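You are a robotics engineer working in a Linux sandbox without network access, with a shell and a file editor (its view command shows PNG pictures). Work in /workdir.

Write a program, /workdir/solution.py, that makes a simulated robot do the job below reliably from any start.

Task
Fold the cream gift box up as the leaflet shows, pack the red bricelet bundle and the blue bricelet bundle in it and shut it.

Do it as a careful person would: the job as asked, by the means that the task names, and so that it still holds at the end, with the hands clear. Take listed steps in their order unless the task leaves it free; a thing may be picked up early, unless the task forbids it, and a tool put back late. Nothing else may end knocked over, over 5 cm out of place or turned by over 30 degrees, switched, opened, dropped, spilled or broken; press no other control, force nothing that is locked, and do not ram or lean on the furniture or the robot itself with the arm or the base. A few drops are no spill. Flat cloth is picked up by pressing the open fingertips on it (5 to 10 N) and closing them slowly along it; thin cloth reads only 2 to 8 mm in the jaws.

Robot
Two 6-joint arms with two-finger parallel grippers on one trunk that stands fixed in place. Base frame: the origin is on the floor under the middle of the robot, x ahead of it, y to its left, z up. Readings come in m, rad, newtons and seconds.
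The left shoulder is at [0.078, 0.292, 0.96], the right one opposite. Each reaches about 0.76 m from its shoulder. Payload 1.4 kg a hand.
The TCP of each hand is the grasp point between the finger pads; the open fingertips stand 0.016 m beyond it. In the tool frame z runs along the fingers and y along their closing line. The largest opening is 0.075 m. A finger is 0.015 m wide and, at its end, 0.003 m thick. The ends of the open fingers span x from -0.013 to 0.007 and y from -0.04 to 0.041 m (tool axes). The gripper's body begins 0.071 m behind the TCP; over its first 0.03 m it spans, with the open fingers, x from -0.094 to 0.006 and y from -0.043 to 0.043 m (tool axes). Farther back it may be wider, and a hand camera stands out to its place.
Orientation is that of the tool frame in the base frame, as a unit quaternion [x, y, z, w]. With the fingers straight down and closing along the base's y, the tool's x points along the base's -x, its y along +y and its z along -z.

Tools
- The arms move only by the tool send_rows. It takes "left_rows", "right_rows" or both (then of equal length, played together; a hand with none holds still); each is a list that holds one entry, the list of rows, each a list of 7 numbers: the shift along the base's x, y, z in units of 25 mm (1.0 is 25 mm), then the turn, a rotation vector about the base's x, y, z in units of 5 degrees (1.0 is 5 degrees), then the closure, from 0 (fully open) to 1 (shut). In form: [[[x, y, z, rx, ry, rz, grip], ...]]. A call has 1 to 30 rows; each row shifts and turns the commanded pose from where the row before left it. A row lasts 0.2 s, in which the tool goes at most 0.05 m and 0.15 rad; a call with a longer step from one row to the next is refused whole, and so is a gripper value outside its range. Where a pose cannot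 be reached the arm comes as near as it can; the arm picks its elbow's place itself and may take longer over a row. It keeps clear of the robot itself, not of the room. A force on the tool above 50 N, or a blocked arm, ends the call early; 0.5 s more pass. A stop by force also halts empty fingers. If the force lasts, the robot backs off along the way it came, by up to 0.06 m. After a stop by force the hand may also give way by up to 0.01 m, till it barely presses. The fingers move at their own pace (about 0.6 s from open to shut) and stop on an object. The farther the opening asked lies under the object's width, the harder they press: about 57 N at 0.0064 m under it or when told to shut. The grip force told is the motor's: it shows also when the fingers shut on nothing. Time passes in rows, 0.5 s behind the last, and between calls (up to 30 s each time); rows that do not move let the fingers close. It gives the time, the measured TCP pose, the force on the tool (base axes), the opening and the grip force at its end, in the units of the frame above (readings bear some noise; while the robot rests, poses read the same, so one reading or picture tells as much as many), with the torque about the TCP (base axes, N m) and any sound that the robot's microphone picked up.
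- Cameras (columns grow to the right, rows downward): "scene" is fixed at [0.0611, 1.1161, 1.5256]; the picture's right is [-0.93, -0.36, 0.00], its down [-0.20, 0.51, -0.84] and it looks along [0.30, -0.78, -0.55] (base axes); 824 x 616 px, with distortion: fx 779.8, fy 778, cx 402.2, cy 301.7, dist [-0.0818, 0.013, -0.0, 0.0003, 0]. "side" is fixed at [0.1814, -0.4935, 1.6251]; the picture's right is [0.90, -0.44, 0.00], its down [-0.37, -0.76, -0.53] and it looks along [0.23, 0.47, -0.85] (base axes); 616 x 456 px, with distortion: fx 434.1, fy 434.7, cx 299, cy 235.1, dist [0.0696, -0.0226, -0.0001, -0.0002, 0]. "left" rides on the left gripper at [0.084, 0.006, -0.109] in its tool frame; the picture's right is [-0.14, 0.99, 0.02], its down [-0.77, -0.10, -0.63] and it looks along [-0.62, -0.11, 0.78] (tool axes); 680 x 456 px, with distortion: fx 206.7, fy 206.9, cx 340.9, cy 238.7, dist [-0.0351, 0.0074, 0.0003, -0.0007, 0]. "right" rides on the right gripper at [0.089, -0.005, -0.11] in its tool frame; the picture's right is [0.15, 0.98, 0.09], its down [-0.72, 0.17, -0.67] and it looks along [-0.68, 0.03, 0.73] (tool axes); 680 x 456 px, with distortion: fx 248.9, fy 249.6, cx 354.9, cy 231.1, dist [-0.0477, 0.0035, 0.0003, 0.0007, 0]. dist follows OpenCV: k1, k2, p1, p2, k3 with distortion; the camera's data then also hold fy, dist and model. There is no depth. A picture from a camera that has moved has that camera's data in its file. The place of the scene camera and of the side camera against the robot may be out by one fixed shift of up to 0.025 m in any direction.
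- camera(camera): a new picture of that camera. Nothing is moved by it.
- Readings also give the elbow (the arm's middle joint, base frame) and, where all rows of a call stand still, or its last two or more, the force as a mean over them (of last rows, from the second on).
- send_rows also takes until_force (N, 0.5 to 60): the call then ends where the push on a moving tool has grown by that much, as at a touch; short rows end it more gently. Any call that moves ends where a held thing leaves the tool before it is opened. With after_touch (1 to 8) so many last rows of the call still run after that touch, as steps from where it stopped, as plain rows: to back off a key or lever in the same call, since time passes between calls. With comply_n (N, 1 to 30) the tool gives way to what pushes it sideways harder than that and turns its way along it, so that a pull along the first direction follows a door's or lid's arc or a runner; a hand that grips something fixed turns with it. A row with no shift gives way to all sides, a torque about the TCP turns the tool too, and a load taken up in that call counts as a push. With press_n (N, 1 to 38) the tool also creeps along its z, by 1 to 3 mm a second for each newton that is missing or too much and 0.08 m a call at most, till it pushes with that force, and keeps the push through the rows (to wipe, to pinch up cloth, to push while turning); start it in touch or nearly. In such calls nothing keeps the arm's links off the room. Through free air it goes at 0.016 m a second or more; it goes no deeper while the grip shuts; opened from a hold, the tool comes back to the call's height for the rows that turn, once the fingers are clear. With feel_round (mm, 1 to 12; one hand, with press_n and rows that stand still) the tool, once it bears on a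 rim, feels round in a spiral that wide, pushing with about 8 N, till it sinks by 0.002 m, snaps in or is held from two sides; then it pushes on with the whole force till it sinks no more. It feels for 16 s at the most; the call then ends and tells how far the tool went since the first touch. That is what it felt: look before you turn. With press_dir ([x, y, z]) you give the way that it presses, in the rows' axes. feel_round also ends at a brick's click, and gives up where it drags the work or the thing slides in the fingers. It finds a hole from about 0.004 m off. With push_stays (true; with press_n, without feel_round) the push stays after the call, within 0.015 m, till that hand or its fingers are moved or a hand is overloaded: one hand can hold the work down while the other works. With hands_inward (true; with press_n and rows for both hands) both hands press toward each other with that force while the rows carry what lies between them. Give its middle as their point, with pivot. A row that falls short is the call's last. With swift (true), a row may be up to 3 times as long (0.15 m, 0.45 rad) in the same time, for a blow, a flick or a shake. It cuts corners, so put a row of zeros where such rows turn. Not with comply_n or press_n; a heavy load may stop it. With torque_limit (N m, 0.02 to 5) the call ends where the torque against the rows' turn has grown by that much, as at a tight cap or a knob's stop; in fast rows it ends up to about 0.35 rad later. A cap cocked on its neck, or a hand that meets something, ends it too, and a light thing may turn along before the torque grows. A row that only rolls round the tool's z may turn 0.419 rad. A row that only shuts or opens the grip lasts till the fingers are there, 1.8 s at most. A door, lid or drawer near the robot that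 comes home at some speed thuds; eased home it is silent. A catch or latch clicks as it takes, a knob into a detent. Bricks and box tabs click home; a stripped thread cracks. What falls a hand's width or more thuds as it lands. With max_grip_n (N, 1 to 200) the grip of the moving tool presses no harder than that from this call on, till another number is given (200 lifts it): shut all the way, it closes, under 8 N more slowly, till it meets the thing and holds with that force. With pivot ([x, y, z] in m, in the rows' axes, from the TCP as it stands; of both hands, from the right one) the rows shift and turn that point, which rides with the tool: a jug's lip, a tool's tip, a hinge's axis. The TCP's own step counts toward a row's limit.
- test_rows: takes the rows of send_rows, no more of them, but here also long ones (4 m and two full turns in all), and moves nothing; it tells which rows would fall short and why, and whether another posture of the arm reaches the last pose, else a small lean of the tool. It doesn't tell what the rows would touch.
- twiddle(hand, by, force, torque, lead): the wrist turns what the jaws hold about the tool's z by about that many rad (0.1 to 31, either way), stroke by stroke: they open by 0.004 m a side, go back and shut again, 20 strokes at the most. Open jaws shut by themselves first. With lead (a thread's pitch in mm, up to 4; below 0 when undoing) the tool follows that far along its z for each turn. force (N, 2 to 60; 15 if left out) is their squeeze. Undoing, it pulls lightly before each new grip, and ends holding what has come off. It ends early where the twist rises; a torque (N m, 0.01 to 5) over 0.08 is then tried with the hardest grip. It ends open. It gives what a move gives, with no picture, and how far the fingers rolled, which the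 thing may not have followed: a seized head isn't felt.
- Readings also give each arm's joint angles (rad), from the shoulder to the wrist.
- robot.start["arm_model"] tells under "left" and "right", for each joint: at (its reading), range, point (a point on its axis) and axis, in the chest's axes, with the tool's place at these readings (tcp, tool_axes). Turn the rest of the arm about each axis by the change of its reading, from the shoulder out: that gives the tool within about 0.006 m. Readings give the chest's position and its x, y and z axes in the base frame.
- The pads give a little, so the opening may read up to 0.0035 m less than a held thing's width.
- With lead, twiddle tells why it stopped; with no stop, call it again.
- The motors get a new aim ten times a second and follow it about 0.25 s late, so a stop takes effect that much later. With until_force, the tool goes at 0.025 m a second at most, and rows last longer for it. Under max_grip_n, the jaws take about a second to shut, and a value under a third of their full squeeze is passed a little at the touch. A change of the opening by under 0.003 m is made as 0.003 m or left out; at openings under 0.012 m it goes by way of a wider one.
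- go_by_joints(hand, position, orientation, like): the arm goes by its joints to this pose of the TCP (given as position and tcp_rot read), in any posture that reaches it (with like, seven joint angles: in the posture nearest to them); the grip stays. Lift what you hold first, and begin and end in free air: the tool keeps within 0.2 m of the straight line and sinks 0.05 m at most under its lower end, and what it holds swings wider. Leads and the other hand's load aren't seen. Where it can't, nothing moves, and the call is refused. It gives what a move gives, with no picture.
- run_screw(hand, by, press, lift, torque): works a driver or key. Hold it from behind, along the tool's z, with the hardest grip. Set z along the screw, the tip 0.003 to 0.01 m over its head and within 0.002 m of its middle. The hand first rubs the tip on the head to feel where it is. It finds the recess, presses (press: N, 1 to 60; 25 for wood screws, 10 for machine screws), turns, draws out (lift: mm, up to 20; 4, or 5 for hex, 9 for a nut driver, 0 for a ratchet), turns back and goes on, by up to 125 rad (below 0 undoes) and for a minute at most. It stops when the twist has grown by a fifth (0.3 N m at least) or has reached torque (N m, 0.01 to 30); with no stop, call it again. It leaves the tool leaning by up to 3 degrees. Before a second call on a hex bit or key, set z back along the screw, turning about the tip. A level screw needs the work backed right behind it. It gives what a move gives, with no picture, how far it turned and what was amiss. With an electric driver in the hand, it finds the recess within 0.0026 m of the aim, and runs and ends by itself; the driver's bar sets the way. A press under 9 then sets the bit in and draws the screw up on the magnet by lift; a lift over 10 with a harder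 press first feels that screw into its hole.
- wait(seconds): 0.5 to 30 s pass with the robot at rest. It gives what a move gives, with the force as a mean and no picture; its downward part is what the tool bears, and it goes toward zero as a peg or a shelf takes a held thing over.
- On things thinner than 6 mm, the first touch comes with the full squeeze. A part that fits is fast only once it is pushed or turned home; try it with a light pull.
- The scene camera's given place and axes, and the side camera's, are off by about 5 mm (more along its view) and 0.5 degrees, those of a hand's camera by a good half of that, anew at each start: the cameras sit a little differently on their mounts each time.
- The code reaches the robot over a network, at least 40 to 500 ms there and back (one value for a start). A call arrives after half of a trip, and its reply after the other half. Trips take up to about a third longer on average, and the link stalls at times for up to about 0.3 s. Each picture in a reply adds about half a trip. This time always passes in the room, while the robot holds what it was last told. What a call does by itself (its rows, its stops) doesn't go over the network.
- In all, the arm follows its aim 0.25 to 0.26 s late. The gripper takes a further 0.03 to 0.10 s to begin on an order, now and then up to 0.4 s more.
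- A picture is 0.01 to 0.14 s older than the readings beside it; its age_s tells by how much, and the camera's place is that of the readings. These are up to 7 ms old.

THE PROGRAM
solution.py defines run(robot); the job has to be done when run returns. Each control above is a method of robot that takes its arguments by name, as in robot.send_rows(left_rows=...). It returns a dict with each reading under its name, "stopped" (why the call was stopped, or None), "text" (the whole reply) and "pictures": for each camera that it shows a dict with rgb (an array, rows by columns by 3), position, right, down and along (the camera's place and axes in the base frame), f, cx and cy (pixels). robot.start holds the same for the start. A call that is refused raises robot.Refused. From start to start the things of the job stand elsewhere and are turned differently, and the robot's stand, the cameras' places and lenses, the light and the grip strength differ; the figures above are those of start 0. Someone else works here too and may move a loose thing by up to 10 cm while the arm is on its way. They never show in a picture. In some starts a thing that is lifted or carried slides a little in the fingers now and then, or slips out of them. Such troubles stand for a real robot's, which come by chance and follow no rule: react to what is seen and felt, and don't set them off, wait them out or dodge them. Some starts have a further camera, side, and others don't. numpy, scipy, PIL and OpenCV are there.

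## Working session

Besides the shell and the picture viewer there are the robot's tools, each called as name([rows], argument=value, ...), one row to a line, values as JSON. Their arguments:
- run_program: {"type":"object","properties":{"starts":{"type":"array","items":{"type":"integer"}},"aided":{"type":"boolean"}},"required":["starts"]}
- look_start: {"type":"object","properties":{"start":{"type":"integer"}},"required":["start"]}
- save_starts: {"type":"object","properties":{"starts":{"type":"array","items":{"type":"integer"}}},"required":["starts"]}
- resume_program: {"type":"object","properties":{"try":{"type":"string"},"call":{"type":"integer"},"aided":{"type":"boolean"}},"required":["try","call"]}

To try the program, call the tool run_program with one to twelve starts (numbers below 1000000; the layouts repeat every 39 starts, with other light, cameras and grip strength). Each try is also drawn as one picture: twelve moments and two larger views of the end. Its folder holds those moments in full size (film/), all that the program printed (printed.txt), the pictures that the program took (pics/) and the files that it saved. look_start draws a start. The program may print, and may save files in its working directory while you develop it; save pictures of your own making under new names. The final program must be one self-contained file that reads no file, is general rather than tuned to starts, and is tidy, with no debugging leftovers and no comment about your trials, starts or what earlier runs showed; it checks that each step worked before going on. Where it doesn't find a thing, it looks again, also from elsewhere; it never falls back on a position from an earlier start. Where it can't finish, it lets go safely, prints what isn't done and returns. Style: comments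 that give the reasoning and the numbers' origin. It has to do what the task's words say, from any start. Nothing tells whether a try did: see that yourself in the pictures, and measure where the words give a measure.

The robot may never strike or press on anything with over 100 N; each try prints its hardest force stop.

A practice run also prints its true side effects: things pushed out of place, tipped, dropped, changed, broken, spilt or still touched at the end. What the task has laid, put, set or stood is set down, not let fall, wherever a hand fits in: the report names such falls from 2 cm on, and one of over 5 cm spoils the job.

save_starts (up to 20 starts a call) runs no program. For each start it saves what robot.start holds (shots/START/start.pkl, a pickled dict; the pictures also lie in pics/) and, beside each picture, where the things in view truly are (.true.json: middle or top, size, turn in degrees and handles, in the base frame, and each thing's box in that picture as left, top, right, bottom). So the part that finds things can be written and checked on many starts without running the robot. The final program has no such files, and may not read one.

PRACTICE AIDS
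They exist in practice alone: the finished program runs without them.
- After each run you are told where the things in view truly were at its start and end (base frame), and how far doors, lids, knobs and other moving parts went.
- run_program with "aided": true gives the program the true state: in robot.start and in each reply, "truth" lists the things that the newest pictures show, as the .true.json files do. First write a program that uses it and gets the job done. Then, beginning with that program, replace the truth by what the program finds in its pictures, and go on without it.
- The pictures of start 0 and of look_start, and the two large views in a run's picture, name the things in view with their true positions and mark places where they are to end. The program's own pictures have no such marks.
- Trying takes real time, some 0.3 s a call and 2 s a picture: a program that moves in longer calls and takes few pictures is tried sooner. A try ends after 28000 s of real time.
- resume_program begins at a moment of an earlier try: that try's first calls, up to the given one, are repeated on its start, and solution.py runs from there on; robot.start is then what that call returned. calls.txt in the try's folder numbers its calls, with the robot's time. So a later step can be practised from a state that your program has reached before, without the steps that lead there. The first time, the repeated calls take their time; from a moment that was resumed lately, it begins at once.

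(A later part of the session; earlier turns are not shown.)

```bash
cd /workdir && cat src/h_job.py
```

```text
# --------------------------------------------------------------------------------------
# The job
# --------------------------------------------------------------------------------------

class Step(NamedTuple):
    name: str
    act: object       # makes the moves
    done: object      # tells, after a look, whether they worked
    creases: list     # the creases to measure in that look, with the angles they may have
    poses: list       # (role, tip, axes): the poses that are hardest to reach
    rests: list       # places that need the table under them
    room: np.ndarray  # places that have to be free of other things
    sure: object      # tells whether the creases' angles are better known by feel than by sight


class Planner:
    """Chooses where the box is to lie for each step: it is too long for any one place to do."""

    SHIFT_COST = 0.4   # sliding the box is worth it for this much less strain

    def __init__(self, bench, steps):
        self.bench, self.steps = bench, steps
        grid = np.array(list(product(span(0.28, 0.56, 0.01), span(-0.32, 0.14, 0.02), span(-30, 30, 5))))
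        self.centres = grid * [1, bench.box.way, 0] + UP * bench.table.height
        self.yaws = grid[:, 2]
        self.costs = [self.cost(step, self.centres, self.yaws) for step in steps]

    def placed(self, points, centres, yaws):
        return centres[..., None, :] + np.array(points) @ self.bench.box.axes_at(yaws).swapaxes(-1, -2)

    def cost(self, step, centres, yaws):
        box, table = self.bench.box, self.bench.table
        turns = box.axes_at(yaws)
        cost = 0.1 * (yaws / 30)**2 + (yaws / 28)**4
        for role, tip, axes in step.poses:
            cost += self.bench.hands[role].hand.strain(centres + turns @ tip, turns @ axes * [1, box.way, 1])
        inside = table.inside[map_cells(self.placed(step.rests, centres, yaws))].min(axis=1)
        free = table.free[map_cells(self.placed(step.room, centres, yaws))].min(axis=1)
        return cost + 4 * np.maximum(0, 1 - inside / 0.03)**2 + 10 * np.maximum(0, 1 - free / 0.02)**2

    def plan(self, first):
        """Centre and yaw for each step from `first` on; None for as long as the box may stay."""
        box = self.bench.box
        centres, yaws = np.vstack([self.centres, box.centre]), np.r_[self.yaws, box.yaw]
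        to_go = [np.zeros(len(yaws))]
        for step, cost in zip(self.steps[first:][::-1], self.costs[first:][::-1]):
            cost = np.r_[cost, self.cost(step, centres[-1:], yaws[-1:])]
            to_go.append(cost + np.minimum(to_go[-1], to_go[-1].min() + self.SHIFT_COST))
        choice, plan = -1, []
        for cost in to_go[:0:-1]:
            if cost[choice] > cost.min() + self.SHIFT_COST:
                choice = cost.argmin()
            plan.append((centres[choice], yaws[choice]))
        return plan


class Job(Bench):
    """The steps of the job, and the moving of box and bundles between them."""

    side_taken = 0  # the side of the tray that holds the first bundle

    def list_steps(self):
        """The leaflet's steps, with the packing put in before the lid is shut."""
        box, folds = self.box, Folds(self)
        flat = edge_stations(box.pattern.outline, 0.015)[0] @ box.pattern.outline
        flat = np.vstack([flat, box.pattern.outline])
        walled = flat.copy()
        tray = flat[:, 1] < folds.lid_start + 0.005
        walled[tray, 0] = np.clip(flat[tray, 0], -box.width / 2 - 0.02, box.width / 2 + 0.02)
        locked = np.maximum(walled, at(-1, -box.depth / 2 - 0.02))
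        middles = [NONE, at(0, folds.lid_start + 0.06)]
        steps = []

        def add(name, act, done, creases, poses, rests, room, sure=lambda: False):
            low = [tip for _, tip, _ in poses if tip[2] < 0.02]
            room = np.vstack([room, *rests, *low])
            steps.append(Step(name, act, done, creases, poses, middles + rests, room, sure))

        def felt(name, times=1):
            return lambda: folds.felt[name] >= times

        def stands(name, least):
            # Card on card is hard to see, so a fold that was felt twice counts as it is.
            return lambda: folds.felt[name] >= (1 if box.folds[name] >= least else 2)

        def add_panel(name, job, act, least, creases, room):
            poses = [(job.role, job.start, job.axes), (1 - job.role, job.held, job.holding)]
            add(name, act, stands(job.name, least), creases, poses + [at_rim] * (job.role == LID),
                [job.held, job.start], room, felt(job.name, 2))

        at_rim = TRAY, folds.rim, astride(0)
        # Each look takes in the panel before as well, as the hands may have knocked it back.
        creases = []
        for side, name in ((NEAR, "near"), (FAR, "far")):
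            job = folds.wall_job(side)
            creases = [{job.name: span(0, 110, 2)}, *creases[:1]] + [{(ear, side): span(-60, 30, 5)} for ear in EARS]
            add_panel(f"the {name} side wall up", job, partial(folds.side_wall, job), 84, creases, flat)
        for side, end in ((FAR, 1), (NEAR, 1), (NEAR, -1), (FAR, -1)):
            ear = "back ear" if end > 0 else "front ear", side
            add(f"a {ear[0]} in", partial(folds.ear, side, end), stands(ear, 78), [{ear: span(-60, 99, 3)}],
                [(TRAY, *folds.ear_pose(side, end, angle)) for angle in (10, 165)] + [(LID, *folds.ear_holder())],
                [], walled, felt(ear))
        wall, floor = folds.front_grips()
        front = [{"front": span(0, 72, 6), "rim": span(0, 72, 8)}, {"front": span(0, 72, 2)}, {"rim": span(0, 72, 3)}]
        # Both creases keep some 50 degrees; the pictures tell their sum better than each of them.
        add("the front wall up", folds.bend_front,
            lambda: folds.felt["rim"] and box.folds["front"] + box.folds["rim"] > 45, front,
            [(LID, *wall), (LID, *floor), (TRAY, folds.front.at(2 * box.height + 0.03, 0), astride(-45)),
             (TRAY, folds.front.at(1.7 * box.height, 90), astride(-5))], [wall[0]], walled)
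        add("the inner wall's tabs home", folds.lock_front, lambda: self.rig.clicks >= 2,
            [{("back ear", side): span(40, 100, 3)} for side in (NEAR, FAR)], [(LID, *floor), at_rim], [folds.rim],
            walled)
        lid = [{"back": span(0, 30, 3), "lid": span(-21, 21, 3)}, {"flap": span(0, 120, 2)}]
        add("the back wall up", folds.bend_back, felt("back"), lid,
            [at_rim, (LID, at(0, folds.lid_end + box.height + 0.01), astride(45)),
             (LID, at(0, box.depth / 2, box.height + box.depth), astride(45))], [folds.rim], locked)
        for side, name in ((NEAR, "near"), (FAR, "far")):
            job = folds.wing_job(side)
            lid = lid + [{job.name: span(0, 110, 2)}]
            add_panel(f"the lid's {name} wing in", job, partial(folds.lid_panel, job, 135, 0.3), 90, lid, locked)
        # The flap is left springy, at some 55 degrees: its friction is what keeps the lid shut.
        job = folds.flap_job()
        add_panel("the lid's flap in", job, partial(folds.lid_panel, job, 95), 42, lid, locked)
        # The filled box is to stand well in from the table's edge.
        tray = list(box.pattern.panels["floor"].corners)
        for colour in COLOURS:
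            add(f"the {colour} bundle packed", partial(self.pack, colour), lambda c=colour: c not in self.bundles, [],
                [(role, at(0.03, 0, 0.06), stance(END[role], END[role] * 10)) for role in (TRAY, LID)], tray, locked)
        add("the lid shut", folds.shut, lambda: box.lid_angle > 175,
            [{"back": span(0, 90, 10), "lid": span(0, 96, 6)}, {"lid": span(0, 96, 1.5)}, {"flap": span(20, 90, 10)}],
            [at_rim, (LID, at(0, folds.lid_end + 0.02), astride(45)),
             (LID, at(0, 0, box.height + 0.07), astride(55)),
             (TRAY, at(0, -box.depth / 2, box.height + 0.1), astride(5))], tray, locked)
        return steps

    def grips(self, centre, yaw):
        """A place for each hand to press on while it slides the box to this pose."""
        box = self.box
        lid_start = box.depth / 2 + box.height
        places = [at(-0.015, 0.01), at(-0.015, lid_start + 0.06)]
        if max(box.folds.values()) < 5:
            places = [at(x, y) for x in (-0.05, 0, 0.05)
                      for y in span(-lid_start - 0.02, lid_start + box.depth, 0.04)]
        places = np.array(places)
        track = np.array([box.to_base(places), places @ box.axes_at(yaw).T + centre])
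        costs = [np.sum(own.hand.strain(track, self.sliding(own.hand))
                        + 20 * (self.table.inside[map_cells(track)] < 0.02), axis=0) for own in self.hands]
        # Side by side, 0.2 m apart, the hands have a good lever and are out of each other's way.
        apart = ((track[:, None, :, 1] - track[:, :, None, 1]) * box.way).min(axis=0)
        lever = norm(places[None] - places[:, None])
        cost = (costs[0][:, None] + costs[1][None] + (np.maximum(0, 0.12 - apart) / 0.05)**2
                + ((lever - 0.22) / 0.1)**2)
        return places[list(np.unravel_index(cost.argmin(), cost.shape))]

    @staticmethod
    def sliding(hand):
        return stance(hand.outward * 0.5 - AHEAD, hand.outward * 32 - AHEAD * 8)

    def next_stage(self, centre, yaw):
        """Poses for one slide toward a goal that keeps the box on the table and off other things."""
        box, table = self.box, self.table
        corners = box.footprint()
        middle = corners.mean(axis=0)
        here, goal = box.to_base(middle), centre + box.axes_at(yaw) @ middle
        direct = here + (goal - here) * min(1, 0.16 / max(norm(goal - here), 1e-6))
        parts = np.linspace(0, 1, 7)
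        best = np.inf, None
        for x, y, share in product(span(-0.08, 0.08, 0.02), span(-0.08, 0.08, 0.02), (1, 0.5, 0)):
            yaws = box.yaw + parts * share * np.clip(yaw - box.yaw, -35, 35)
            middles = here + np.outer(parts, direct + [x, y, 0] - here)
            track = middles[:, None] + (corners - middle) @ box.axes_at(yaws).swapaxes(1, 2)
            free = table.free[map_cells(track)]
            crowding = np.maximum(0, 0.012 - free).sum(axis=1)
            overhang = np.maximum(0, 0.04 - table.inside[map_cells(middles)])
            cost = (norm(middles[-1] - goal) + np.radians(abs(yaw - yaws[-1])) * 0.25
                    + 20 * (crowding.max() - crowding[0] + overhang.max() - overhang[0]))
            if cost < best[0]:
                best = cost, (middles - box.axes_at(yaws) @ middle, yaws, track.reshape(-1, 3))
        return best[1]

    def slide(self, centres, yaws):
        """Press two fingertips on the card and lead it through these poses."""
        box = self.box
        grips = dict(zip((own.hand for own in self.hands), self.grips(centres[-1], yaws[-1])))
        tracks = {hand: centres + box.axes_at(yaws) @ grip for hand, grip in grips.items()}
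        self.rig.deploy({hand: To(track[0] + UP * 0.015, self.sliding(hand), 0.0, over=track[0, 2] + HIGH,
                                  finger=NONE) for hand, track in tracks.items()})
        # The card rubs on the table with about 0.4 of the push.
        self.rig.move({hand: [To(track[0], rows=3), To(push=-UP * 5)]
                       + [To(place, push=unit(place - before) * 2 - UP * 5, rows=3)
                          for before, place in zip(track, track[1:])] for hand, track in tracks.items()})
        # The soft arms fall short by up to a centimetre: aim that much farther.
        for _ in range(3):
            self.rig.move({hand: [To(hand.aim + level(track[-1] - hand.tip), rows=2)] for hand, track in tracks.items()})
        box.centre, box.yaw = centres[-1], yaws[-1]
        self.rig.move({hand: [To(hand.tip, push=NONE, rows=3), To(hand.tip + UP * HIGH)] for hand in tracks})

    def lead(self, centres, yaws, sides):
        """Pinch one of these side walls and lead the box through these poses."""
        box = self.box
        turns = box.axes_at(yaws)
        hand, track, axes = min(
            ((own.hand, centres + turns @ at(side * box.width / 2, 0, box.height - 0.015),
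              turns @ stance(camera * Y, END[role] * lean) * [1, box.way, 1])
             for (role, own), side, camera, lean in product(enumerate(self.hands), sides, (1, -1), (0, 15))),
            key=lambda choice: choice[0].strain(*choice[1:]).max() + norm(choice[1] - choice[0].arm.shoulder).max())
        self.stand_back(but=hand)
        hand.move(To(track[0] + UP * 0.035, axes[0], 0.03, over=box.centre[2] + HIGH, finger=NONE), speed=0.18)
        hand.move(To(track[0]), To(jaws=0.0, rows=4), To(rows=1), speed=0.06)
        Folds.check_pinch(hand)
        hand.move(*map(To, track, axes), To(rows=1), speed=0.06)
        NOTE("led", (hand.tip - track[-1]) * 1000, hand.strain(track, axes).max())
        box.centre, box.yaw = centres[-1], yaws[-1]
        hand.move(To(jaws=0.025, rows=4), To(rows=1), To(track[-1] + UP * 0.05))

    def make_ready(self, planner, index):
        """Bring the box to where this step can be done, after moving bundles out of the way."""
        box = self.box
        for rounds in range(12):
            plan = planner.plan(index)
            rooms = [planner.placed(step.room, *pose) for step, pose in zip(planner.steps[index:], plan)]
            centres, yaws, swept = self.next_stage(*plan[0])
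            # The fingers slip a little in each slide; after many, near enough has to do.
            there = (norm(centres[-1] - box.centre) < 0.006 + 0.002 * rounds
                     and abs(yaws[-1] - box.yaw) < 2 + rounds / 2)
            needed = np.vstack([rooms[0], swept])
            if not any(self.put_aside(colour, needed, np.vstack(rooms)) for colour in self.bundles):
                if there:
                    return
                upright = [side for side in (NEAR, FAR) if box.folds["wall", side] > 80]
                if upright:
                    self.lead(centres, yaws, upright)
                else:
                    self.slide(centres, yaws)
            self.look()
        raise Setback("the box does not slide to where it is needed")

    @staticmethod
    def swings(bundle, goal):
        """The turns that would lay a bundle like its goal."""
        return wrapped(heading(goal.along) - heading(bundle.along), 180) + np.array([-180, 0, 180])

    def gripping(self, hand, bundle, goal):
        """Strain and axes of the best way to take a bundle across its band, and to lay it at its goal."""
        best = np.inf, None
        ends = np.tile(goal.centre + np.outer([0, HIGH], UP), (3, 1, 1))
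        for camera, lean, roll in product((1, -1), span(-28, 28, 7), (-5, 0, 5)):
            # A lean along the bundle leaves the pads flat on its sides; one across it does not.
            axes = stance(bundle.along * camera, bundle.along * lean + np.cross(UP, bundle.along) * roll)
            laying = hand.strain(ends, (yawed(self.swings(bundle, goal)) @ axes)[:, None]).max(axis=1).min()
            strain = max(hand.strain(bundle.centre[None], axes)[0], laying) + (lean / 45)**2 + abs(roll) / 20
            if strain < best[0]:
                best = strain, axes
        return best

    def nudge(self, hand, bundle, goal):
        """Push a bundle that lies too far out or too close in to a better place, and give that place."""
        home = unit(level(hand.arm.shoulder - bundle.centre))
        best = np.inf, None
        for turn, size in zip((0, 90, 180, 270), (BUNDLE_LENGTH, BUNDLE_WIDTH) * 2):
            way = yawed(turn) @ bundle.along
            stroke = bundle.centre + np.outer([-0.025 - size / 2, 0.075 - size / 2], way) + UP * 0.008
            moved = Bundle(bundle.centre + way * 0.075, bundle.along)
            room = np.minimum(self.table.inside, self.table.free)[map_cells(moved.spine())].min()
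            cost = 3 * self.gripping(hand, moved, goal)[0] + 20 * (room < 0.04)
            # With the camera to one side, neither it nor the gripper's body comes low in a lean.
            for camera, lean in product((1, -1), span(-30, 60, 10)):
                axes = stance(np.cross(UP, home) * camera, home * lean)
                strain = hand.strain(stroke, axes).max() + (lean / 70)**2
                if strain < 2.5 and cost + strain < best[0]:
                    best = cost + strain, (*stroke, way, axes, moved.centre)
        if not best[1]:
            raise Setback("the bundle is out of reach")
        first, last, way, axes, place = best[1]
        # From far off the bundle is not seen exactly: a finger that lands on it tries farther back.
        for back in (0, 0.015, 0.03):
            if not back or hand.tip[2] > first[2] + 0.006:
                hand.move(To(first - way * back + UP * 0.03, axes, 0.0, over=first[2] + 0.06, finger=NONE), speed=0.15)
                hand.move(To(first - way * back), speed=0.03)
                NOTE("rake", best[0], (hand.tip - first) * 1000)
        hand.move(To(last), To(last - way * 0.02), To(last - way * 0.02 + UP * 0.07), speed=0.04)
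        return place

    def pick(self, colour, goal):
        """Take a bundle gently, in a way that suits its goal. Gives the hand and the bundle as it lay."""
        place, seen = self.bundles[colour].centre, None
        for leeway in np.linspace(0.007, 0.012, 6):
            bundle = self.bundles[colour] = seen or self.look_at_bundle(colour, place)
            place, seen = bundle.centre, None
            hand = self.nearer_hand(place)
            self.stand_back(but=hand)
            strain, axes = self.gripping(hand, bundle, goal)
            if strain > 1.2 and not self.in_tray(place):
                place = self.nudge(hand, self.look_at_bundle(colour, place), goal)
                continue
            grip = place + UP * GRIP_HEIGHT
            hand.move(To(grip + UP * 0.07, axes, WIDE, over=grip[2] + HIGH, finger=NONE), To(rows=1), speed=0.15)
            # It may have been moved while the hand was on its way.
            seen = see_bundle(View(self.rig, hand.name), colour, place)
            NOTE("close", *([(seen.centre - place)[:2] * 1000] if seen else []))
            if not seen or norm(seen.centre - place) > leeway or abs(seen.along @ bundle.along) < cos(7):
                continue
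            hand.move(To(jaws=BUNDLE_WIDTH + 0.016 if self.in_tray(place) else WIDE), To(grip), speed=0.06)
            hand.move(To(jaws=0.0, rows=1), To(rows=8), max_grip_n=GRIP_FORCE)
            NOTE("grip", hand.opening * 1000)
            if self.holds(hand):
                return hand, Bundle(level(hand.tip) + UP * place[2], bundle.along)
            self.let_go(hand)
            seen = None
        raise Setback(f"the {colour} bundle could not be taken")

    @staticmethod
    def holds(hand):
        return abs(hand.opening - BUNDLE_WIDTH) < 0.008

    def let_go(self, hand):
        hand.move(To(jaws=BUNDLE_WIDTH + 0.008, rows=1), To(rows=3))
        hand.move(To(level(hand.aim) + UP * (self.table.height + HIGH)), speed=0.05, max_grip_n=200)

    def carry(self, colour, goal):
        """Take a bundle, carry it as low as the box allows, set it down at the goal and let go."""
        hand, bundle = self.pick(colour, goal)
        start, axes = hand.aim, hand.axes
        end = goal.centre + UP * GRIP_HEIGHT
        parts = np.linspace(0, 1, 21)
        path = start + np.outer(parts, end - start)
        strains = {swing: hand.strain(path, yawed(parts * swing) @ axes) for swing in self.swings(bundle, goal)}
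        swing = min(strains, key=lambda swing: abs(swing) / 1000 + strains[swing].max() + 3 * strains[swing][-1])
        # Each place on the way has to clear what is within the bundle's reach of it.
        edges = self.box.to_base(self.box.edges(self.box.frames(self.box.folds))[0][0])
        tops = np.where(norm(level(path[:, None] - edges)) < 0.11, edges[:, 2], self.table.height).max(axis=1)
        path[:, 2] = tops + 0.012 + GRIP_HEIGHT
        way = [To(place, yawed(part * swing) @ axes) for place, part in zip(path, parts)]
        try:
            hand.move(*way, To(rows=1), speed=0.07)
            hand.move(To(hand.aim + 0.8 * level(end - hand.tip)), To(rows=1))
            NOTE("above", hand.opening * 1000)
            hand.move(To(level(hand.aim) + UP * (end[2] - 0.002)), To(rows=1), speed=0.04)
            NOTE("down", hand.opening * 1000)
            if not self.holds(hand):
                raise Setback("the bundle has slipped out of the fingers")
            if hand.tip[2] > end[2] + BUNDLE_HEIGHT / 2:
                raise Setback("the bundle has caught on something")
        except Setback:
            if self.holds(hand):
                self.rig.relax()
                hand.move(To(start, axes, over=path[:, 2].max()), speed=0.05)
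            raise
        finally:
            self.bundles[colour] = Bundle(level(hand.tip) + UP * goal.centre[2], goal.along)
            self.let_go(hand)

    def put_aside(self, colour, needed, later):
        """Move a bundle clear of the places needed now and, if it can be, of those needed later.

        Tells whether it was moved.
        """
        def room_beside(places):
            blocked = covered([self.box.to_base(self.box.pattern.outline)])
            blocked[map_cells(places)] = True
            return clearance_map(cv2.morphologyEx(blocked.astype(np.uint8), cv2.MORPH_CLOSE, np.ones((61, 61)),
                                                  borderType=cv2.BORDER_CONSTANT, borderValue=0) > 0)

        def gap(bundle):
            return norm(level(needed[:, None] - bundle.spine())).min()

        bundle = self.bundles[colour]
        if gap(bundle) > 0.05:
            return False
        hand = self.nearer_hand(bundle.centre)
        others = [other.spine() for name, other in self.bundles.items() if name != colour]
        now = np.minimum.reduce([room_beside(np.vstack([needed, *others])), self.table.inside + 0.02, self.table.free])
        room = 4 * np.minimum(now, 0.065) + np.minimum(np.minimum(now, room_beside(later)), 0.09)
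        places = MAP[::3, ::3].reshape(-1, 3) + UP * self.table.height
        reach = norm(level(places - hand.arm.shoulder))
        places = places[(reach > 0.25) & (reach < 0.48) & (places[:, 0] > 0.27) & (places @ hand.outward > 0)]
        best = -np.inf, None
        for along in yawed(np.arange(0, 180, 15)) @ AHEAD:
            merit = (room[map_cells(Bundle(places, along).spine())].min(axis=1)
                     - 0.05 * norm(places - bundle.centre) + 0.003 * abs(along @ bundle.along))
            if merit.max() > best[0]:
                best = merit.max(), Bundle(places[merit.argmax()], along)
        if gap(best[1]) < gap(bundle) + 0.01:
            return False
        NOTE("aside", best[1].centre[:2] * 1000, gap(best[1]) * 1000)
        self.carry(colour, best[1])
        return True

    def in_tray(self, place):
        return np.all(np.abs(self.box.from_base(place)[:2]) < self.box.pattern.size[:2] / 2)

    def pack(self, colour):
        """Lay a bundle lengthwise in the tray, clear of the side wall where a wing is to go."""
        box = self.box
        hand = self.nearer_hand(self.bundles[colour].centre)
        side = -self.side_taken or (FAR if hand is self.hands[TRAY].hand else NEAR)
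        place = at(side * (0.25 * box.width - 0.007), 0.006, CARD)
        self.carry(colour, Bundle(box.to_base(place), box.axes @ Y))
        seen = self.bundles[colour] = self.look_at_bundle(colour, box.to_base(place))
        # Wings and flap can nudge a bundle by a centimetre; the picture is good to half of that.
        off = np.abs(box.from_base(seen.spine()) - place)
        NOTE("packed", (box.from_base(seen.centre) - place)[:2] * 1000, off[:, 0].max() * 1000)
        if off[:, 0].max() < 0.014 and off[1, 1] < 0.018:
            self.side_taken = side
            del self.bundles[colour]

    def attempt(self, name, action, tries):
        """Try an action till it tells that it has worked; after each failure, free the hands."""
        for again in range(tries):
            try:
                if action(again):
                    return True
                print(f"{name}: not yet as it should be")
            except (Setback, self.rig.robot.Refused) as trouble:
                print(f"{name}: {trouble}")
                # While there is packing to do, nothing stands higher than 0.1 m; then the lid does.
                self.rig.free_hands(self.table.height + 0.12 if self.bundles else 1.0)
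        return False

    def check(self, step):
        self.look(*[] if step.sure() else step.creases)
        return step.done()

    def do_step(self, planner, index, again):
        step = planner.steps[index]
        if again and self.check(step):
            return True
        self.make_ready(planner, index)
        step.act()
        return self.check(step)

    def work(self):
        """Do the steps in their order. Gives the names of those that are not done."""
        if not self.attempt("the survey", lambda again: self.survey(), 3):
            return ["all of the job, as the blank and the bundles were not found"]
        planner = Planner(self, self.list_steps())
        steps = planner.steps
        # A step may undo an earlier one, so the list is gone through from its top each time.
        for _ in range(2 * len(steps)):
            index = next(index for index, step in enumerate(steps) if not step.done())
            if not self.attempt(steps[index].name, partial(self.do_step, planner, index), 9):
                break
            if steps[-1].done():
                return []
        return [step.name for step in steps if not step.done()]


def run(robot):
    job = Job(robot)
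    undone = job.work()
    with suppress(Setback, robot.Refused):
        job.stand_back()
    print("Not done: " + "; ".join(undone) if undone else "The box is folded, packed and shut.")
```

```bash
cd /workdir && diff src_102/g_fold.py src/g_fold.py | head -300
```

```text
6a7
> EARS = ("front ear", "back ear")
51c52
<     """A panel that lies flat on the table, and how the hands stand to fold it."""
---
>     """A panel, and how the hands stand to fold it."""
55a57
>     start: np.ndarray      # where that hand's finger comes down beside the panel
59d60
<     ears: tuple = ()       # those that hang on it; they end bent back by some 42 degrees
110,111c111,112
<         if not 0.25 * thickness < hand.hand.opening < thickness + 0.003:
<             raise Setback(f"the jaws closed to {hand.hand.opening * 1000:.1f} mm")
---
>         if not 0.25 * thickness < hand.opening < thickness + 0.003:
>             raise Setback(f"the jaws closed to {hand.opening * 1000:.1f} mm")
123,124c124,125
<         """Raise a panel that lies low: push on its edge toward the crease with this force, and rise."""
<         worker, holder = self.hands[job.role], self.hands[1 - job.role]
---
>         """Raise a wall that lies low: push on its edge toward the crease with this force, and rise."""
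>         worker, holder = self.hands
142c143
<                                holder: [To(push=held - (aside - out) * (push - 4), rows=2)]})
---
>                                holder: [To(push=held - (aside - out) * (push - 4), rows=2)]}, patience=0)
146c147
<         if not goal <= angle < 75 or not 0.55 < crease.radius(worker.tip) / height < 1.15:
---
>         if not goal <= angle < 100 or crease.radius(worker.tip) > 1.15 * height:
170,171c171,172
<     def fold_over(self, job, goal, moment=0.0):
<         """Bend a panel till the finger is at `goal`, then press it on down with this moment."""
---
>     def fold_over(self, job, crease, goal, moment=0.0):
>         """Bend a raised panel till the finger is at `goal`, then press it on down with this moment."""
172a174,200
>         radius = job.height - 0.014
>         self.crank(worker, crease, radius, goal, 15 if moment else 8)
>         lever = crease.radius(worker.tip)
>         if moment:
>             force = moment * (1 + 0.2 * self.felt[job.name]) / min(lever, radius)
>             worker.move(To(crease.at(radius, 164), push=crease.ray(254) * min(force, 30)))
>         worker.move(To(rows=12))
>         NOTE("pressed", crease.angle(worker.tip), lever / job.height)
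>         # With the panel under it, the finger stays at least 10 degrees over the floor.
>         if goal <= crease.angle(worker.tip) < min(goal + 45, 175) and lever < 1.2 * job.height:
>             self.felt[job.name] += 1
>             self.box.folds[job.name] = SPRING_BACK * crease.angle(worker.tip)
>         self.together({worker: [To(worker.tip, push=NONE)]
>                        + [To(crease.at(radius, angle)) for angle in span(goal - 10, 70, 25)]
>                        + [To(crease.at(job.height + 0.015, 75))],
>                        holder: [To(push=-UP * 14, rows=5)]}, speed=0.05)
>         self.withdraw()
> 
>     def wall_job(self, side):
>         """The hands stand one behind the other, so their wrists lean apart and away from each other."""
>         crease = Crease(at(side * self.width / 2, -0.012), side * X)
>         return PanelJob(("wall", side), TRAY, crease, self.height, crease.at(self.height + 0.015, 0),
>                         scooping(side * X, -Y, 24), at(-side * (self.width / 2 - 0.035), 0.02),
>                         holding(LID, inward=8 if side == FAR else -4))
> 
>     def side_wall(self, job):
>         worker, holder = self.hands
174,175c202,205
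<         # The outer finger goes before the panel's edge, while the inner one spans the panel.
<         self.approach({worker: To(crease.at(height + 0.011, 0) + UP * 0.012, job.axes, height + 0.01, finger=crease.out),
---
>         raised = min(self.box.folds[job.name], 40)
>         # The outer finger goes before the wall's edge, while the inner one spans the wall.
>         start = job.start - crease.out * height * (1 - cos(raised)) + UP * 0.012
>         self.approach({worker: To(start, job.axes, height + (0.01 if raised < 12 else 0.02), finger=crease.out),
178d207
<         raised = 40 if self.felt[job.name] else self.box.folds[job.name]
188,189c217,218
<         # till the fingertip lies against the panel.
<         radius, lower, first = height - 0.014, 0.016 * crease.ray(82), np.clip(raised, 20, 40)
---
>         # till the fingertip lies against the wall.
>         lower, first = 0.016 * crease.ray(82), max(raised, 20)
197,223c226,229
<         self.crank(worker, crease, radius, goal, 15 if moment else 8)
<         lever = crease.radius(worker.tip)
<         if moment:
<             force = moment * (1 + 0.2 * self.felt[job.name]) / min(lever, radius)
<             worker.move(To(crease.at(radius, 164), push=crease.ray(254) * min(force, 30)))
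<         worker.move(To(rows=12))
<         NOTE("pressed", crease.angle(worker.tip), lever / height)
<         # With the panel under it, the finger stays at least 10 degrees over the floor.
<         if goal <= crease.angle(worker.tip) < min(goal + 45, 175) and lever < 1.2 * height:
<             self.felt[job.name] += 1
<             self.box.folds.update({job.name: SPRING_BACK * crease.angle(worker.tip), **dict.fromkeys(job.ears, -42)})
<         self.together({worker: [To(worker.tip, push=NONE)]
<                        + [To(crease.at(radius, angle)) for angle in span(goal - 10, 70, 25)]
<                        + [To(crease.at(height + 0.015, 75))],
<                        holder: [To(push=-UP * 14, rows=5)]}, speed=0.05)
<         self.withdraw()
< 
<     def side_job(self, name, role, hinge, height, held):
<         """The hands stand one behind the other, so their wrists lean apart and away from each other."""
<         side = name[1]
<         return PanelJob(name, role, Crease(hinge, side * X), height, scooping(side * X, END[role], 24),
<                         held, holding(1 - role, inward=8 if side == FAR else -4))
< 
<     def wall_job(self, side):
<         job = self.side_job(("wall", side), TRAY, at(side * self.width / 2, -0.012), self.height,
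<                             at(-side * (self.width / 2 - 0.035), 0.02))
<         return job._replace(ears=(("front ear", side), ("back ear", side)))
---
>         # From 135 degrees on the ears lie on the blank and have to be bent back, which they stay
>         # by some 42 degrees: hence the large moment.
>         self.fold_over(job, crease, 135, 0.75)
>         self.box.folds.update({(ear, job.name[1]): -42 for ear in EARS})
226,227c232,235
<         return self.side_job(("wing", side), LID, at(side * (self.width / 2 - 0.0044), self.lid_end - 0.06),
<                              self.height - 0.0085, at(-side * (self.width / 2 - 0.04), self.lid_end - 0.085))
---
>         """The fingers widen away from the camera: at the near wing they turn that side off the lid."""
>         crease = Crease(at(side * (self.width / 2 - 0.0044), self.lid_end - 0.038), side * X)
>         return PanelJob(("wing", side), LID, crease, self.flap, crease.at(self.flap - 0.01, 0) + Y * 0.036,
>                         yawed(30 if side == NEAR else 0) @ astride(45), at(0, self.lid_end - 0.085), holding(TRAY))
230c238,239
<         return PanelJob("flap", LID, Crease(at(0, self.lid_end), Y), self.flap, scooping(Y, -X, 8),
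---
>         crease = Crease(at(self.rim[0], self.lid_end), Y)
>         return PanelJob("flap", LID, crease, self.flap, crease.at(self.flap + 0.018, 0), astride(45),
232a242,267
>     def reach_under(self, job):
>         """Tilt the box by its front wall, so that the lid's hand gets a finger under this panel."""
>         holder, worker = self.hands
>         grip, tilt = self.rim - UP * 0.03, np.interp(self.box.lid_angle, [0, 10], [7, 3])
>         self.approach({holder: To(grip + UP * 0.05, astride(0), 0.045, over=0.1, finger=NONE),
>                        worker: To(job.start + UP * 0.008, job.axes, WIDE, finger=Y)})
>         tilted = self.front.hinge + tipped(-Y * tilt) @ (grip - self.front.hinge)
>         holder.move(To(grip), To(jaws=0.0, rows=4), To(tilted, astride(-tilt), rows=4), speed=0.06)
>         NOTE("tilt", holder.opening * 1000)
>         slid = Y * (holder.tip - tilted)[1]
>         worker.move(To(job.start + slid + at(0, -0.036, 0.006), push=-Y), speed=0.05)
>         holder.move(To(grip + slid, astride(0), push=-UP * 10, rows=6))
>         NOTE("under")
>         self.box.centre = self.box.to_base(Y * (holder.tip - grip)[1])
> 
>     def lid_panel(self, job, *bend):
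>         """A wing or the flap is too short to be scooped: the lid is pressed down with a finger under it."""
>         holder, worker = self.hands
>         self.reach_under(job)
>         holder.move(To(jaws=0.03, push=NONE, rows=5))
>         self.approach({holder: To(job.held + UP * 0.035, job.holding, 0.0)})
>         crease = self.touch_down(worker, job.crease)
>         self.hold(holder, job.held, 22)
>         NOTE("held")
>         self.fold_over(job, crease, *bend)
> 
287c322
<         NOTE("tilt", holder.hand.opening * 1000)
---
>         NOTE("tilt", holder.opening * 1000)
333c368
<         NOTE("shut", worker.hand.opening * 1000)
---
>         NOTE("shut", worker.opening * 1000)
335c370
<         NOTE("over", worker.hand.opening * 1000)
---
>         NOTE("over", worker.opening * 1000)
343c378
<             NOTE("sink", force, worker.hand.opening * 1000)
---
>             NOTE("sink", force, worker.opening * 1000)
350,351c385,386
<             NOTE("tuck", worker.hand.opening * 1000)
<             if worker.hand.opening > 0.03:
---
>             NOTE("tuck", worker.opening * 1000)
>             if worker.opening > 0.03:
356,357c391,392
<             NOTE("rock", worker.hand.opening * 1000)
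<             if worker.hand.opening < RIM + CARD:
---
>             NOTE("rock", worker.opening * 1000)
>             if worker.opening < RIM + CARD:
383,384c418
<         The pull keeps the lid straight, so that it is the crease at the floor that gives. To
<         get a finger under the flap, the box is tilted by its front wall.
---
>         The pull keeps the lid straight, so that it is the crease at the floor that gives.
387,397c421,422
<         grip, edge = self.rim - UP * 0.03, at(self.rim[0], self.lid_end + self.flap)
<         self.approach({holder: To(grip + UP * 0.05, astride(0), 0.045, over=0.1, finger=NONE),
<                        worker: To(edge + at(0, 0.018, 0.008), astride(45), WIDE, finger=Y)})
<         tilted = self.front.hinge + tipped(-Y * 7) @ (grip - self.front.hinge)
<         holder.move(To(grip), To(jaws=0.0, rows=4), To(tilted, astride(-7), rows=4), speed=0.06)
<         NOTE("tilt", holder.hand.opening * 1000)
<         slid = Y * (holder.tip - tilted)[1]
<         worker.move(To(edge + slid + at(0, -0.018, 0.006), push=-Y), speed=0.05)
<         holder.move(To(grip + slid, astride(0), push=-UP * 10, rows=6))
<         NOTE("under")
<         self.box.centre, back = self.box.to_base(Y * (holder.tip - grip)[1]), self.back
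---
>         back = self.back
>         self.reach_under(self.flap_job())
403c428
<         NOTE("pinch", worker.hand.opening * 1000)
---
>         NOTE("pinch", worker.opening * 1000)
484a510,511
>                 if not -0.015 < under < 0.035:
>                     raise Setback("the lid's end is not at the finger")
```

```bash
cd /workdir && for d in runs/09[2-9]_* runs/10[0-2]_*; do n=$(grep -c "^==" $d/trace.txt 2>/dev/null); if [ "${n:-0}" -ge 10 ]; then echo "$(basename $d): $(grep '>>' $d/trace.txt | cut -c5-75 | tr '\n' ';')"; fi; done; cat tmp/s.sh
```

```text
092_start24:     HEARD 377 click, click; the lid's near wing in: the finger has lost the panel's edge; the lid shut: not yet as it should be; the lid shut: not yet as it should be; the lid shut: not yet as it should be; the lid shut: not yet as it should be; STOP at 14;
092_start3:     !! ['right ow 1 (row 1: the arm would meet the other arm; short by ;    !! ['right ow 1 (row 1: the arm would meet the other arm; short by ;    !! ['right ow 1 (row 1: the arm would meet the other arm; short by ;    !! ['right ow 1 (row 1: the arm would meet the other arm; short by ;    !! ['right ow 2 (row 2: the arm would meet the other arm; short by ;    !! ['right ow 2 (row 2: the arm would meet the other arm; short by ;    !! ['right ow 1 (row 1: the arm would meet the other arm; short by ;    !! ['right ow 1 (row 1: the arm would meet the other arm; short by ; the near side wall up: stopped in row 17 (right hand): the force on th;    !! ["right ow 4 (row 4: the arm can't take that pose from this post;    !! ['left hw 4 (row 4: the arm would meet the other arm; short by 0;    !! ['left hw 1 (row 1: the arm would meet the other arm; short by 0;    !! ['right ow 1 (row 1: the arm would meet the other arm; short by ;    !!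 ['right ow 1 (row 1: the arm would meet the other arm; short by ;    !! ['right ow 1 (row 1: the arm would meet the other arm; short by ;    !! ['right ow 1 (row 1: the arm would meet the other arm; short by ;    !! ['right ow 2 (row 2: the arm would meet the other arm; short by ;    !! ['right ow 2 (row 2: the arm would meet the other arm; short by ;    !! ['right ow 2 (row 2: the arm would meet the other arm; short by ;    !! ['right ow 2 (row 2: the arm would meet the other arm; short by ; the near side wall up: stopped in row 17 (right hand): the force on th;    !! ['right ow 5 (row 5: joint 4 at its end (1 is at the shoulder); ;    !! ['right ow 6 (row 6: joint 4 at its end (1 is at the shoulder); ;    !! ['left hw 1 (row 1: the arm would meet the other arm; short by 0;    !! ['right ow 2 (row 2: the arm would meet the other arm; short by ;    !! ['right ow 2 (row 2: the arm would meet the other arm; short by ;    !! ['right ow 2 (row 2: the arm would meet the other arm; short by ;    !! ['right ow 1 (row 1: the arm would meet the other arm; short by ; the near side wall up: stopped in row 17 (right hand): the force on th;    !! ["right ow 1 (row 1: the arm can't take that pose from this post;    !! ['left hw 1 (row 1: the arm would meet the other arm; short by 0;    !! ['left hw 1 (row 1: the arm would meet the other arm; short by 0;    !! ['right ow 1 (row 1: the arm would meet the other arm; short by ;    !! ['right ow 1 (row 1: the arm would meet the other arm; short by ;    !! ['right ow 1 (row 1: the arm would meet the other arm; short by ;    !! ['right ow 1 (row 1: the arm would meet the other arm; short by ; the front wall up: not yet as it should be;    HEARD 711 click, click; the lid's flap in: not yet as it should be; ALL DONE;
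092_start37:  the near side wall up: the finger has lost the panel's edge;    HEARD 354 click, click; the lid's flap in: not yet as it should be; the lid's near wing in: the finger has lost the panel's edge; the lid's near wing in: the finger has lost the panel's edge; the lid's far wing in: the finger has lost the panel's edge; the lid's far wing in: the finger has lost the panel's edge; ALL DONE;
092_start7:     HEARD 305 click, click; the red bundle packed: stopped in row 22 (left hand): the held thing l; ALL DONE;
094_start14:  the near side wall up: the finger has lost the panel's edge; the far side wall up: the finger has lost the panel's edge; the far side wall up: the finger has lost the panel's edge;    HEARD 362 click, click; the lid's near wing in: the finger has lost the panel's edge; the lid's near wing in: the finger has lost the panel's edge; the lid's near wing in: the finger has lost the panel's edge; the lid's near wing in: the finger has lost the panel's edge; the lid's near wing in: the finger has lost the panel's edge; the lid's near wing in: the finger has lost the panel's edge; STOP at 10;
094_start27:     HEARD 450 click, click; ALL DONE;
094_start29:     HEARD 355 click, click; the lid's flap in: not yet as it should be; ALL DONE;
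094_start34:  the inner wall's tabs home: stopped in row 5 (right hand): the force o; the inner wall's tabs home: not yet as it should be;    HEARD 440 click, click; ALL DONE;
094_start5:  the far side wall up: stopped in row 22 (left hand): the arm was block; the far side wall up: stopped in row 22 (left hand): the arm was block; the far side wall up: stopped in row 22 (left hand): the arm was block;    HEARD 447 click, click; the lid shut: not yet as it should be; ALL DONE;
094_start8:  the inner wall's tabs home: not yet as it should be;    HEARD 341 click, click; ALL DONE;
101_start11:     HEARD 360 click, click; the lid's near wing in: the finger has lost the panel's edge; ALL DONE;
101_start12:     HEARD 317 click, click; ALL DONE;
101_start13:     HEARD 328 click, click; ALL DONE;
101_start15:     HEARD 386 click, click; ALL DONE;
101_start20:  the front wall up: not yet as it should be; the front wall up: not yet as it should be;    HEARD 344 click, click; the lid's far wing in: the finger has lost the panel's edge; the lid's far wing in: the finger has lost the panel's edge; the lid's far wing in: the finger has lost the panel's edge; ALL DONE;
101_start34:     HEARD 405 click, click; ALL DONE;
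101_start6:     HEARD 377 click, click; the lid's far wing in: not yet as it should be; ALL DONE;
101_start8:     HEARD 297 click, click; ALL DONE;
102_start16:     HEARD 402 click, click; ALL DONE;
102_start18:     HEARD 367 click, click; the lid's near wing in: the finger has lost the panel's edge; the lid's far wing in: the finger has lost the panel's edge; the lid's near wing in: stopped in row 13 (right hand): the force on t; the lid shut: stopped in row 2 (right hand): the force on the tool pas; the lid shut: the box is not where, or not as, it should be; the lid shut: the box is not where, or not as, it should be; the lid shut: the box is not where, or not as, it should be; the lid shut: the box is not where, or not as, it should be; the lid shut: the box is not where, or not as, it should be; STOP at 14;
102_start21:     HEARD 334 click, click; ALL DONE;
102_start22:  the far side wall up: the finger has lost the panel's edge;    HEARD 403 click, click; the lid's flap in: not yet as it should be; the lid's near wing in: the finger has lost the panel's edge; the lid's far wing in: the finger has lost the panel's edge; the lid's far wing in: not yet as it should be; the lid's far wing in: not yet as it should be; the lid's far wing in: the finger has lost the panel's edge; the lid's far wing in: the finger has lost the panel's edge; the lid's far wing in: the finger has lost the panel's edge; STOP at 11;
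102_start23:     HEARD 348 click, click; the lid's flap in: not yet as it should be; the lid shut: not yet as it should be; the lid shut: not yet as it should be; the lid shut: not yet as it should be; the lid shut: not yet as it should be; the lid shut: not yet as it should be; the lid shut: not yet as it should be; STOP at 14;
102_start25:     HEARD 344 click, click; ALL DONE;
102_start26:     HEARD 370 click, click; the lid's far wing in: not yet as it should be; ALL DONE;
102_start28:     !! ['right ow 15 (row 15: joint 6 at its end (1 is at the shoulder); the near side wall up: right hand out of reach, approached as far as t;    HEARD 394 click, click; the lid's flap in: not yet as it should be; the lid's near wing in: the finger has lost the panel's edge; the lid's near wing in: the finger has lost the panel's edge; the lid's near wing in: the finger has lost the panel's edge; ALL DONE;
python3 /workdir/tmp/sum.py "$@" | sed -E 's/ (n|f)(FE|BE)-?[0-9]+(\/-?[0-9]+)?//g; s/\[([0-9]+)#[0-9]+\]/[\1]/g'
```

```bash
cd /workdir && cat src/b_arm.py | sed -n 95,339p
```

```text
class Pose(NamedTuple):
    """What a hand is told, as the robot reckons it."""
    tcp: np.ndarray
    axes: np.ndarray
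    jaws: float


class Hand:
    """One hand, steered by the true place of a fingertip and the force it is to exert."""

    def __init__(self, rig, name, side):
        self.rig, self.name, self.arm = rig, name, Arm(side)
        self.outward = LEFT * side
        self.flaws = np.zeros(12)   # errors of the joints' zeros, of the arm's place and turn
        self.mount = np.zeros(6)    # shift and turn of the camera on its bracket
        self.finger = 0             # the leading tip: -1 or +1 along the tool's y, 0 between
        self.jaws = self.opening
        self.sent = self.take_stock()  # the pose that the robot aims at

    def take_stock(self):
        """Mean the hand to be where it is, without any push. Gives that pose."""
        self.tcp, self.axes = self.corrected(*self.reading())
        self.push, self.twist = NONE, 0.0
        self.joints, self.trailing = self.arm.joints(*self.reading()), np.zeros(6)
        return Pose(*self.reading(), self.jaws)

    def reading(self):
        reply = self.rig.reply
        return (np.array(reply[self.name + "_position"], float),
                Rotation.from_quat(reply[self.name + "_tcp_rot"]).as_matrix())

    def error(self, tcp, axes):
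        error = self.arm.jacobian(self.arm.joints(tcp, axes), tcp) @ self.flaws[:6] + self.flaws[6:]
        return error[:3], from_rotvec(error[3:])

    def corrected(self, tcp, axes):
        shift, turn = self.error(tcp, axes)
        return tcp + shift, turn @ axes

    def uncorrected(self, tcp, axes):
        guess = tcp, axes
        for _ in range(2):
            shift, turn = self.error(*guess)
            guess = tcp - shift, turn.T @ axes
        return guess

    def lead(self, jaws):
        """The leading fingertip in the tool frame."""
        return np.array([0.0, self.finger * jaws / 2, FINGERTIP])

    @property
    def tip(self):
        """Where the leading fingertip has got to."""
        tcp, axes = self.corrected(*self.reading())
        return tcp + axes @ self.lead(self.jaws)

    @property
    def aim(self):
        """Where the leading fingertip was last sent."""
        return self.tcp + self.axes @ self.lead(self.jaws)

    @property
    def opening(self):
        return self.rig.reply[self.name + "_gripper_width"]

    def command(self, tip, axes, jaws, push, twist):
        """The pose to ask of the robot so that the tip comes to this place with this push."""
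        lead = self.lead(jaws)
        self.tcp, self.axes, self.jaws = tip - axes @ lead, axes, jaws
        self.push, self.twist = push, twist
        tcp, axes = self.uncorrected(self.tcp, axes)
        tip = tcp + axes @ lead
        # High up or far out, wrist or elbow near their stops: lean toward the shoulder instead.
        for _ in range(40):
            joints = self.arm.joints(tip - axes @ lead, axes)
            excess = max(joints[3] - JOINT_MAX[3] + 0.025, JOINT_MIN[2] + 0.08 - joints[2])
            if excess < 0.002:
                break
            axes = from_rotvec(-self.arm.chain(joints)[1][1] * min(0.4 * excess, 0.03)) @ axes
        # Friction changes sides within 0.012 rad of a joint's turning back.
        self.trailing = np.clip(self.trailing + (joints - self.joints) / 0.006, -1, 1)
        self.joints = joints
        jacobian = self.arm.jacobian(joints, tip)
        winding = jacobian.T @ np.r_[push, UP * twist] / JOINT_SPRING
        winding *= MOST_LEAD / max(MOST_LEAD, norm(jacobian[:3] @ winding))
        aims = joints + JOINT_FRICTION * self.trailing + JOINT_SAG + winding
        return Pose(*self.arm.pose(np.clip(aims, JOINT_MIN, JOINT_MAX)), jaws)

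    def track(self, way, speed):
        """The pose for each row along these waypoints."""
        poses = []
        for point in way:
            if point.finger is not None:
                axes = self.axes if point.axes is None else point.axes
                self.finger = np.sign(axes[:, 1] @ point.finger)
            if point.over is not None:
                poses += self.track(self.detour(point), speed)
                continue
            start = To(self.aim, self.axes, self.jaws, self.push, self.twist)
            goal = To(*(old if new is None else new for old, new in zip(start, point)))
            shift, turn = goal.tip - start.tip, to_rotvec(goal.axes @ start.axes.T)
            # A push grows by 2 N a row at most, so that the soft arm does not overshoot.
            rows = point.rows or int(np.ceil(max(
                1, norm(shift) / (0.2 * speed), norm(turn) / min(0.12, 2 * speed),
                norm(goal.push - start.push) / 2)))
            for part in np.arange(1, rows + 1) / rows:
                blend = [old + (new - old) * part for old, new in zip(start[2:5], goal[2:5])]
                poses.append(self.command(start.tip + shift * part, from_rotvec(turn * part) @ start.axes, *blend))
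        return poses

    def detour(self, goal):
        here = level(self.aim) + UP * max(goal.over, self.aim[2])
        there = level(goal.tip) + UP * max(goal.over, goal.tip[2])
        way = [To(here, push=NONE, twist=0.0)]
        # The shorter way round may lead through the wrist's stop: go by the middle of its range.
        if abs(self.arm.joints(there, goal.axes)[5] - self.joints[5]) > 2.2:
            middle = (here + there) / 2
            way.append(To(middle, stance(self.arm.shoulder - middle)))
        return way + [To(there, goal.axes, goal.jaws), To(goal.tip)]

    def move(self, *way, **options):
        self.rig.move({self: way}, **options)

    def strain(self, tips, axes):
        """For a stack of poses: 0 where the arm has room to spare, over 1 where it has none."""
        tcp = tips - axes[..., 2] * FINGERTIP
        middle = np.unravel_index(norm(level(tcp) - AHEAD * 0.35 - self.outward * 0.15).argmin(),
                                  tcp.shape[:-1])
        axes = np.broadcast_to(axes, tcp.shape + (3,))
        shift, turn = self.error(tcp[middle], axes[middle])
        tcp, axes = tcp - shift, turn.T @ axes
        joints = self.arm.joints(tcp, axes)
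        room = np.minimum(joints - JOINT_MIN, JOINT_MAX - joints)
        wrist, *parts = (tcp + axes @ part for part in (-WRIST_TO_TCP, BODY_ON_TOOL, CAMERA_ON_TOOL,
                                                        (BODY_ON_TOOL + CAMERA_ON_TOOL) / 2))
        body, camera, bracket = (norm(level(part - np.clip(part, *SHOULDER_PLATE))) for part in parts)
        cramped = np.maximum(0, 1 - np.min([body - 0.055, camera - 0.02, bracket - 0.02], axis=0) / 0.04)
        # Once the elbow is straight, only the wrist's distance tells how far out of reach it is.
        stretched = np.maximum(0, norm(level(wrist - self.arm.shoulder)) - 0.5) * (room[..., 2] < 0) / 0.03
        return np.sum(np.maximum(0, 1 - room / JOINT_ROOM)**2, axis=-1) + cramped**2 + stretched

    def balls(self):
        """Centres and radii of balls that cover the arm, to tell what it hides in a picture."""
        tcp, axes = self.corrected(*self.reading())
        links = self.arm.chain(self.arm.joints(tcp, axes))[0]
        half = self.opening / 2
        rods = [([0, s * (half + 0.002), 0.012], [-0.012, s * (half + 0.013), -0.05], 0.007, 0.02)
                for s in (-1, 1)]                                               # fingers
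        rods += [([-0.04, -0.03, -0.08], [-0.04, 0.03, -0.08], 0.042, 0.042),   # their slide
                 ([-0.044, 0, -0.09], [-0.044, 0, -0.2], 0.05, 0.05),           # motor and wrist
                 ([0, 0, -0.12], CAMERA_ON_TOOL, 0.014, 0.024)]                 # camera
        rods = [(tcp + axes @ a, tcp + axes @ b, *radii) for a, b, *radii in rods]
        rods += [(a, b, 0.06, 0.06) for a, b in zip(links[1:4], links[2:5])]
        return np.vstack([np.linspace(np.r_[a, ra], np.r_[b, rb], 8) for a, b, ra, rb in rods])


class Rig:
    """Both hands and the link to the robot."""

    def __init__(self, robot):
        self.robot, self.reply = robot, robot.start
        self.hands = [Hand(self, "left", 1), Hand(self, "right", -1)]
        self.fixed_cameras = {}  # true place and axes of those that have been gauged
        self.clicks = 0
        self.in_step = True      # whether the robot aims exactly where the hands think it does

    def move(self, ways, speed=0.1, **options):
        """Lead one hand or both, together, along their waypoints."""
        tracks = {hand: hand.track(way, speed) for hand, way in ways.items()}
        self.play([{hand: track[min(row, len(track) - 1)] for hand, track in tracks.items()}
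                   for row in range(max(map(len, tracks.values())))], **options)

    def deploy(self, goals):
        """Send each hand to a waypoint; the one that goes farther outward first, to make room."""
        for hand in sorted(goals, key=lambda hand: (hand.aim - goals[hand].tip) @ hand.outward):
            hand.move(goals[hand], speed=0.18)

    def play(self, goals, stride=0.048, patience=2, **options):
        """Send rows through these poses. A row is at most `stride` long, and three times that in rad."""
        while goals:
            rows, passed = {hand: [] for hand in goals[0]}, []
            while goals and len(passed) < 30:
                steps = {hand: (pose.tcp - hand.sent.tcp, to_rotvec(pose.axes @ hand.sent.axes.T))
                         for hand, pose in goals[0].items()}
                part = stride / max(stride, *(max(norm(shift), norm(turn) / 3) for shift, turn in steps.values()))
                for hand, (shift, turn) in steps.items():
                    hand.sent = Pose(hand.sent.tcp + part * shift, from_rotvec(part * turn) @ hand.sent.axes,
                                     goals[0][hand].jaws)
                    rows[hand].append(np.r_[part * shift / 0.025, part * np.degrees(turn) / 5,
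                                            np.clip(1 - hand.sent.jaws / WIDE, 0, 1)].tolist())
                passed.append({hand: hand.sent for hand in steps})
                goals = goals[1:] if part == 1 else goals
            before = {hand: hand.reading() for hand in self.hands}
            self.reply = self.robot.send_rows(**{hand.name + "_rows": [own] for hand, own in rows.items()}, **options)
            self.clicks += str(self.reply.get("heard")).count("click")
            trouble = self.reply["stopped"] or "".join(re.findall(r".*short by.*", self.reply["text"]))
            if not trouble:
                continue
            row = min(map(int, re.findall(r"row (\d+)", trouble)), default=len(passed))
            meant = {hand: passed[row - 1].get(hand, hand.sent) for hand in self.hands}
            self.in_step = False
            for hand in self.hands:
                # A stop puts both aims where the hands then are, and a hand that pressed springs back.
                stopped_at = before[hand] if norm(hand.push) > 17 else hand.reading()
                hand.sent = Pose(*stopped_at, hand.jaws) if self.reply["stopped"] else meant[hand]
            # The robot may take a push that is meant for a blocked arm, and card that gives
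            # way between the jaws for a dropped load. Then the move goes on.
            if not (patience and re.search("blocked|left the tool", trouble)
                    and any(norm(hand.push) > 3 for hand in rows)):
                raise Setback(trouble)
            patience -= 1
            NOTE("fix", "resume")
            self.play([meant], GENTLE_STRIDE, patience)
            goals = passed[row:] + goals

    def relax(self):
        """Take off all pushes where the tips have got to."""
        self.play([{hand: hand.take_stock() for hand in self.hands}], GENTLE_STRIDE)

    def free_hands(self, height):
        """Let go and rise. The jaws open fully first, since springy card would cling to them."""
        with suppress(Setback, self.robot.Refused):
            self.relax()
            self.move({hand: [To(jaws=WIDE if hand.opening > 0.001 else 0.0, rows=5), To(rows=3)]
                       for hand in self.hands})
        # Hands that are too close to each other to rise have to part as well.
        for apart in (0, 0.03, 0.05):
            with suppress(Setback, self.robot.Refused):
                self.move({hand: [To(level(hand.aim) + hand.outward * apart + UP * max(height, hand.aim[2]), rows=12)]
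                           for hand in self.hands}, max_grip_n=200)
                return self.regain_step()

    def regain_step(self):
        """In free air: make sure of the robot's aims again. A move by joints sets them anew."""
        for hand in self.hands:
            if not self.in_step or norm(hand.tip - hand.aim) > 0.008:
                NOTE("fix", "step", norm(hand.tip - hand.aim) * 1000)
                tcp, axes = hand.reading()
                self.reply = self.robot.go_by_joints(
                    hand=hand.name, position=(tcp + hand.outward * 0.02).tolist(),
                    orientation=Rotation.from_matrix(axes).as_quat().tolist(),
                    like=self.reply[hand.name + "_joint angles"])
                hand.sent = hand.take_stock()
        self.in_step = True
```

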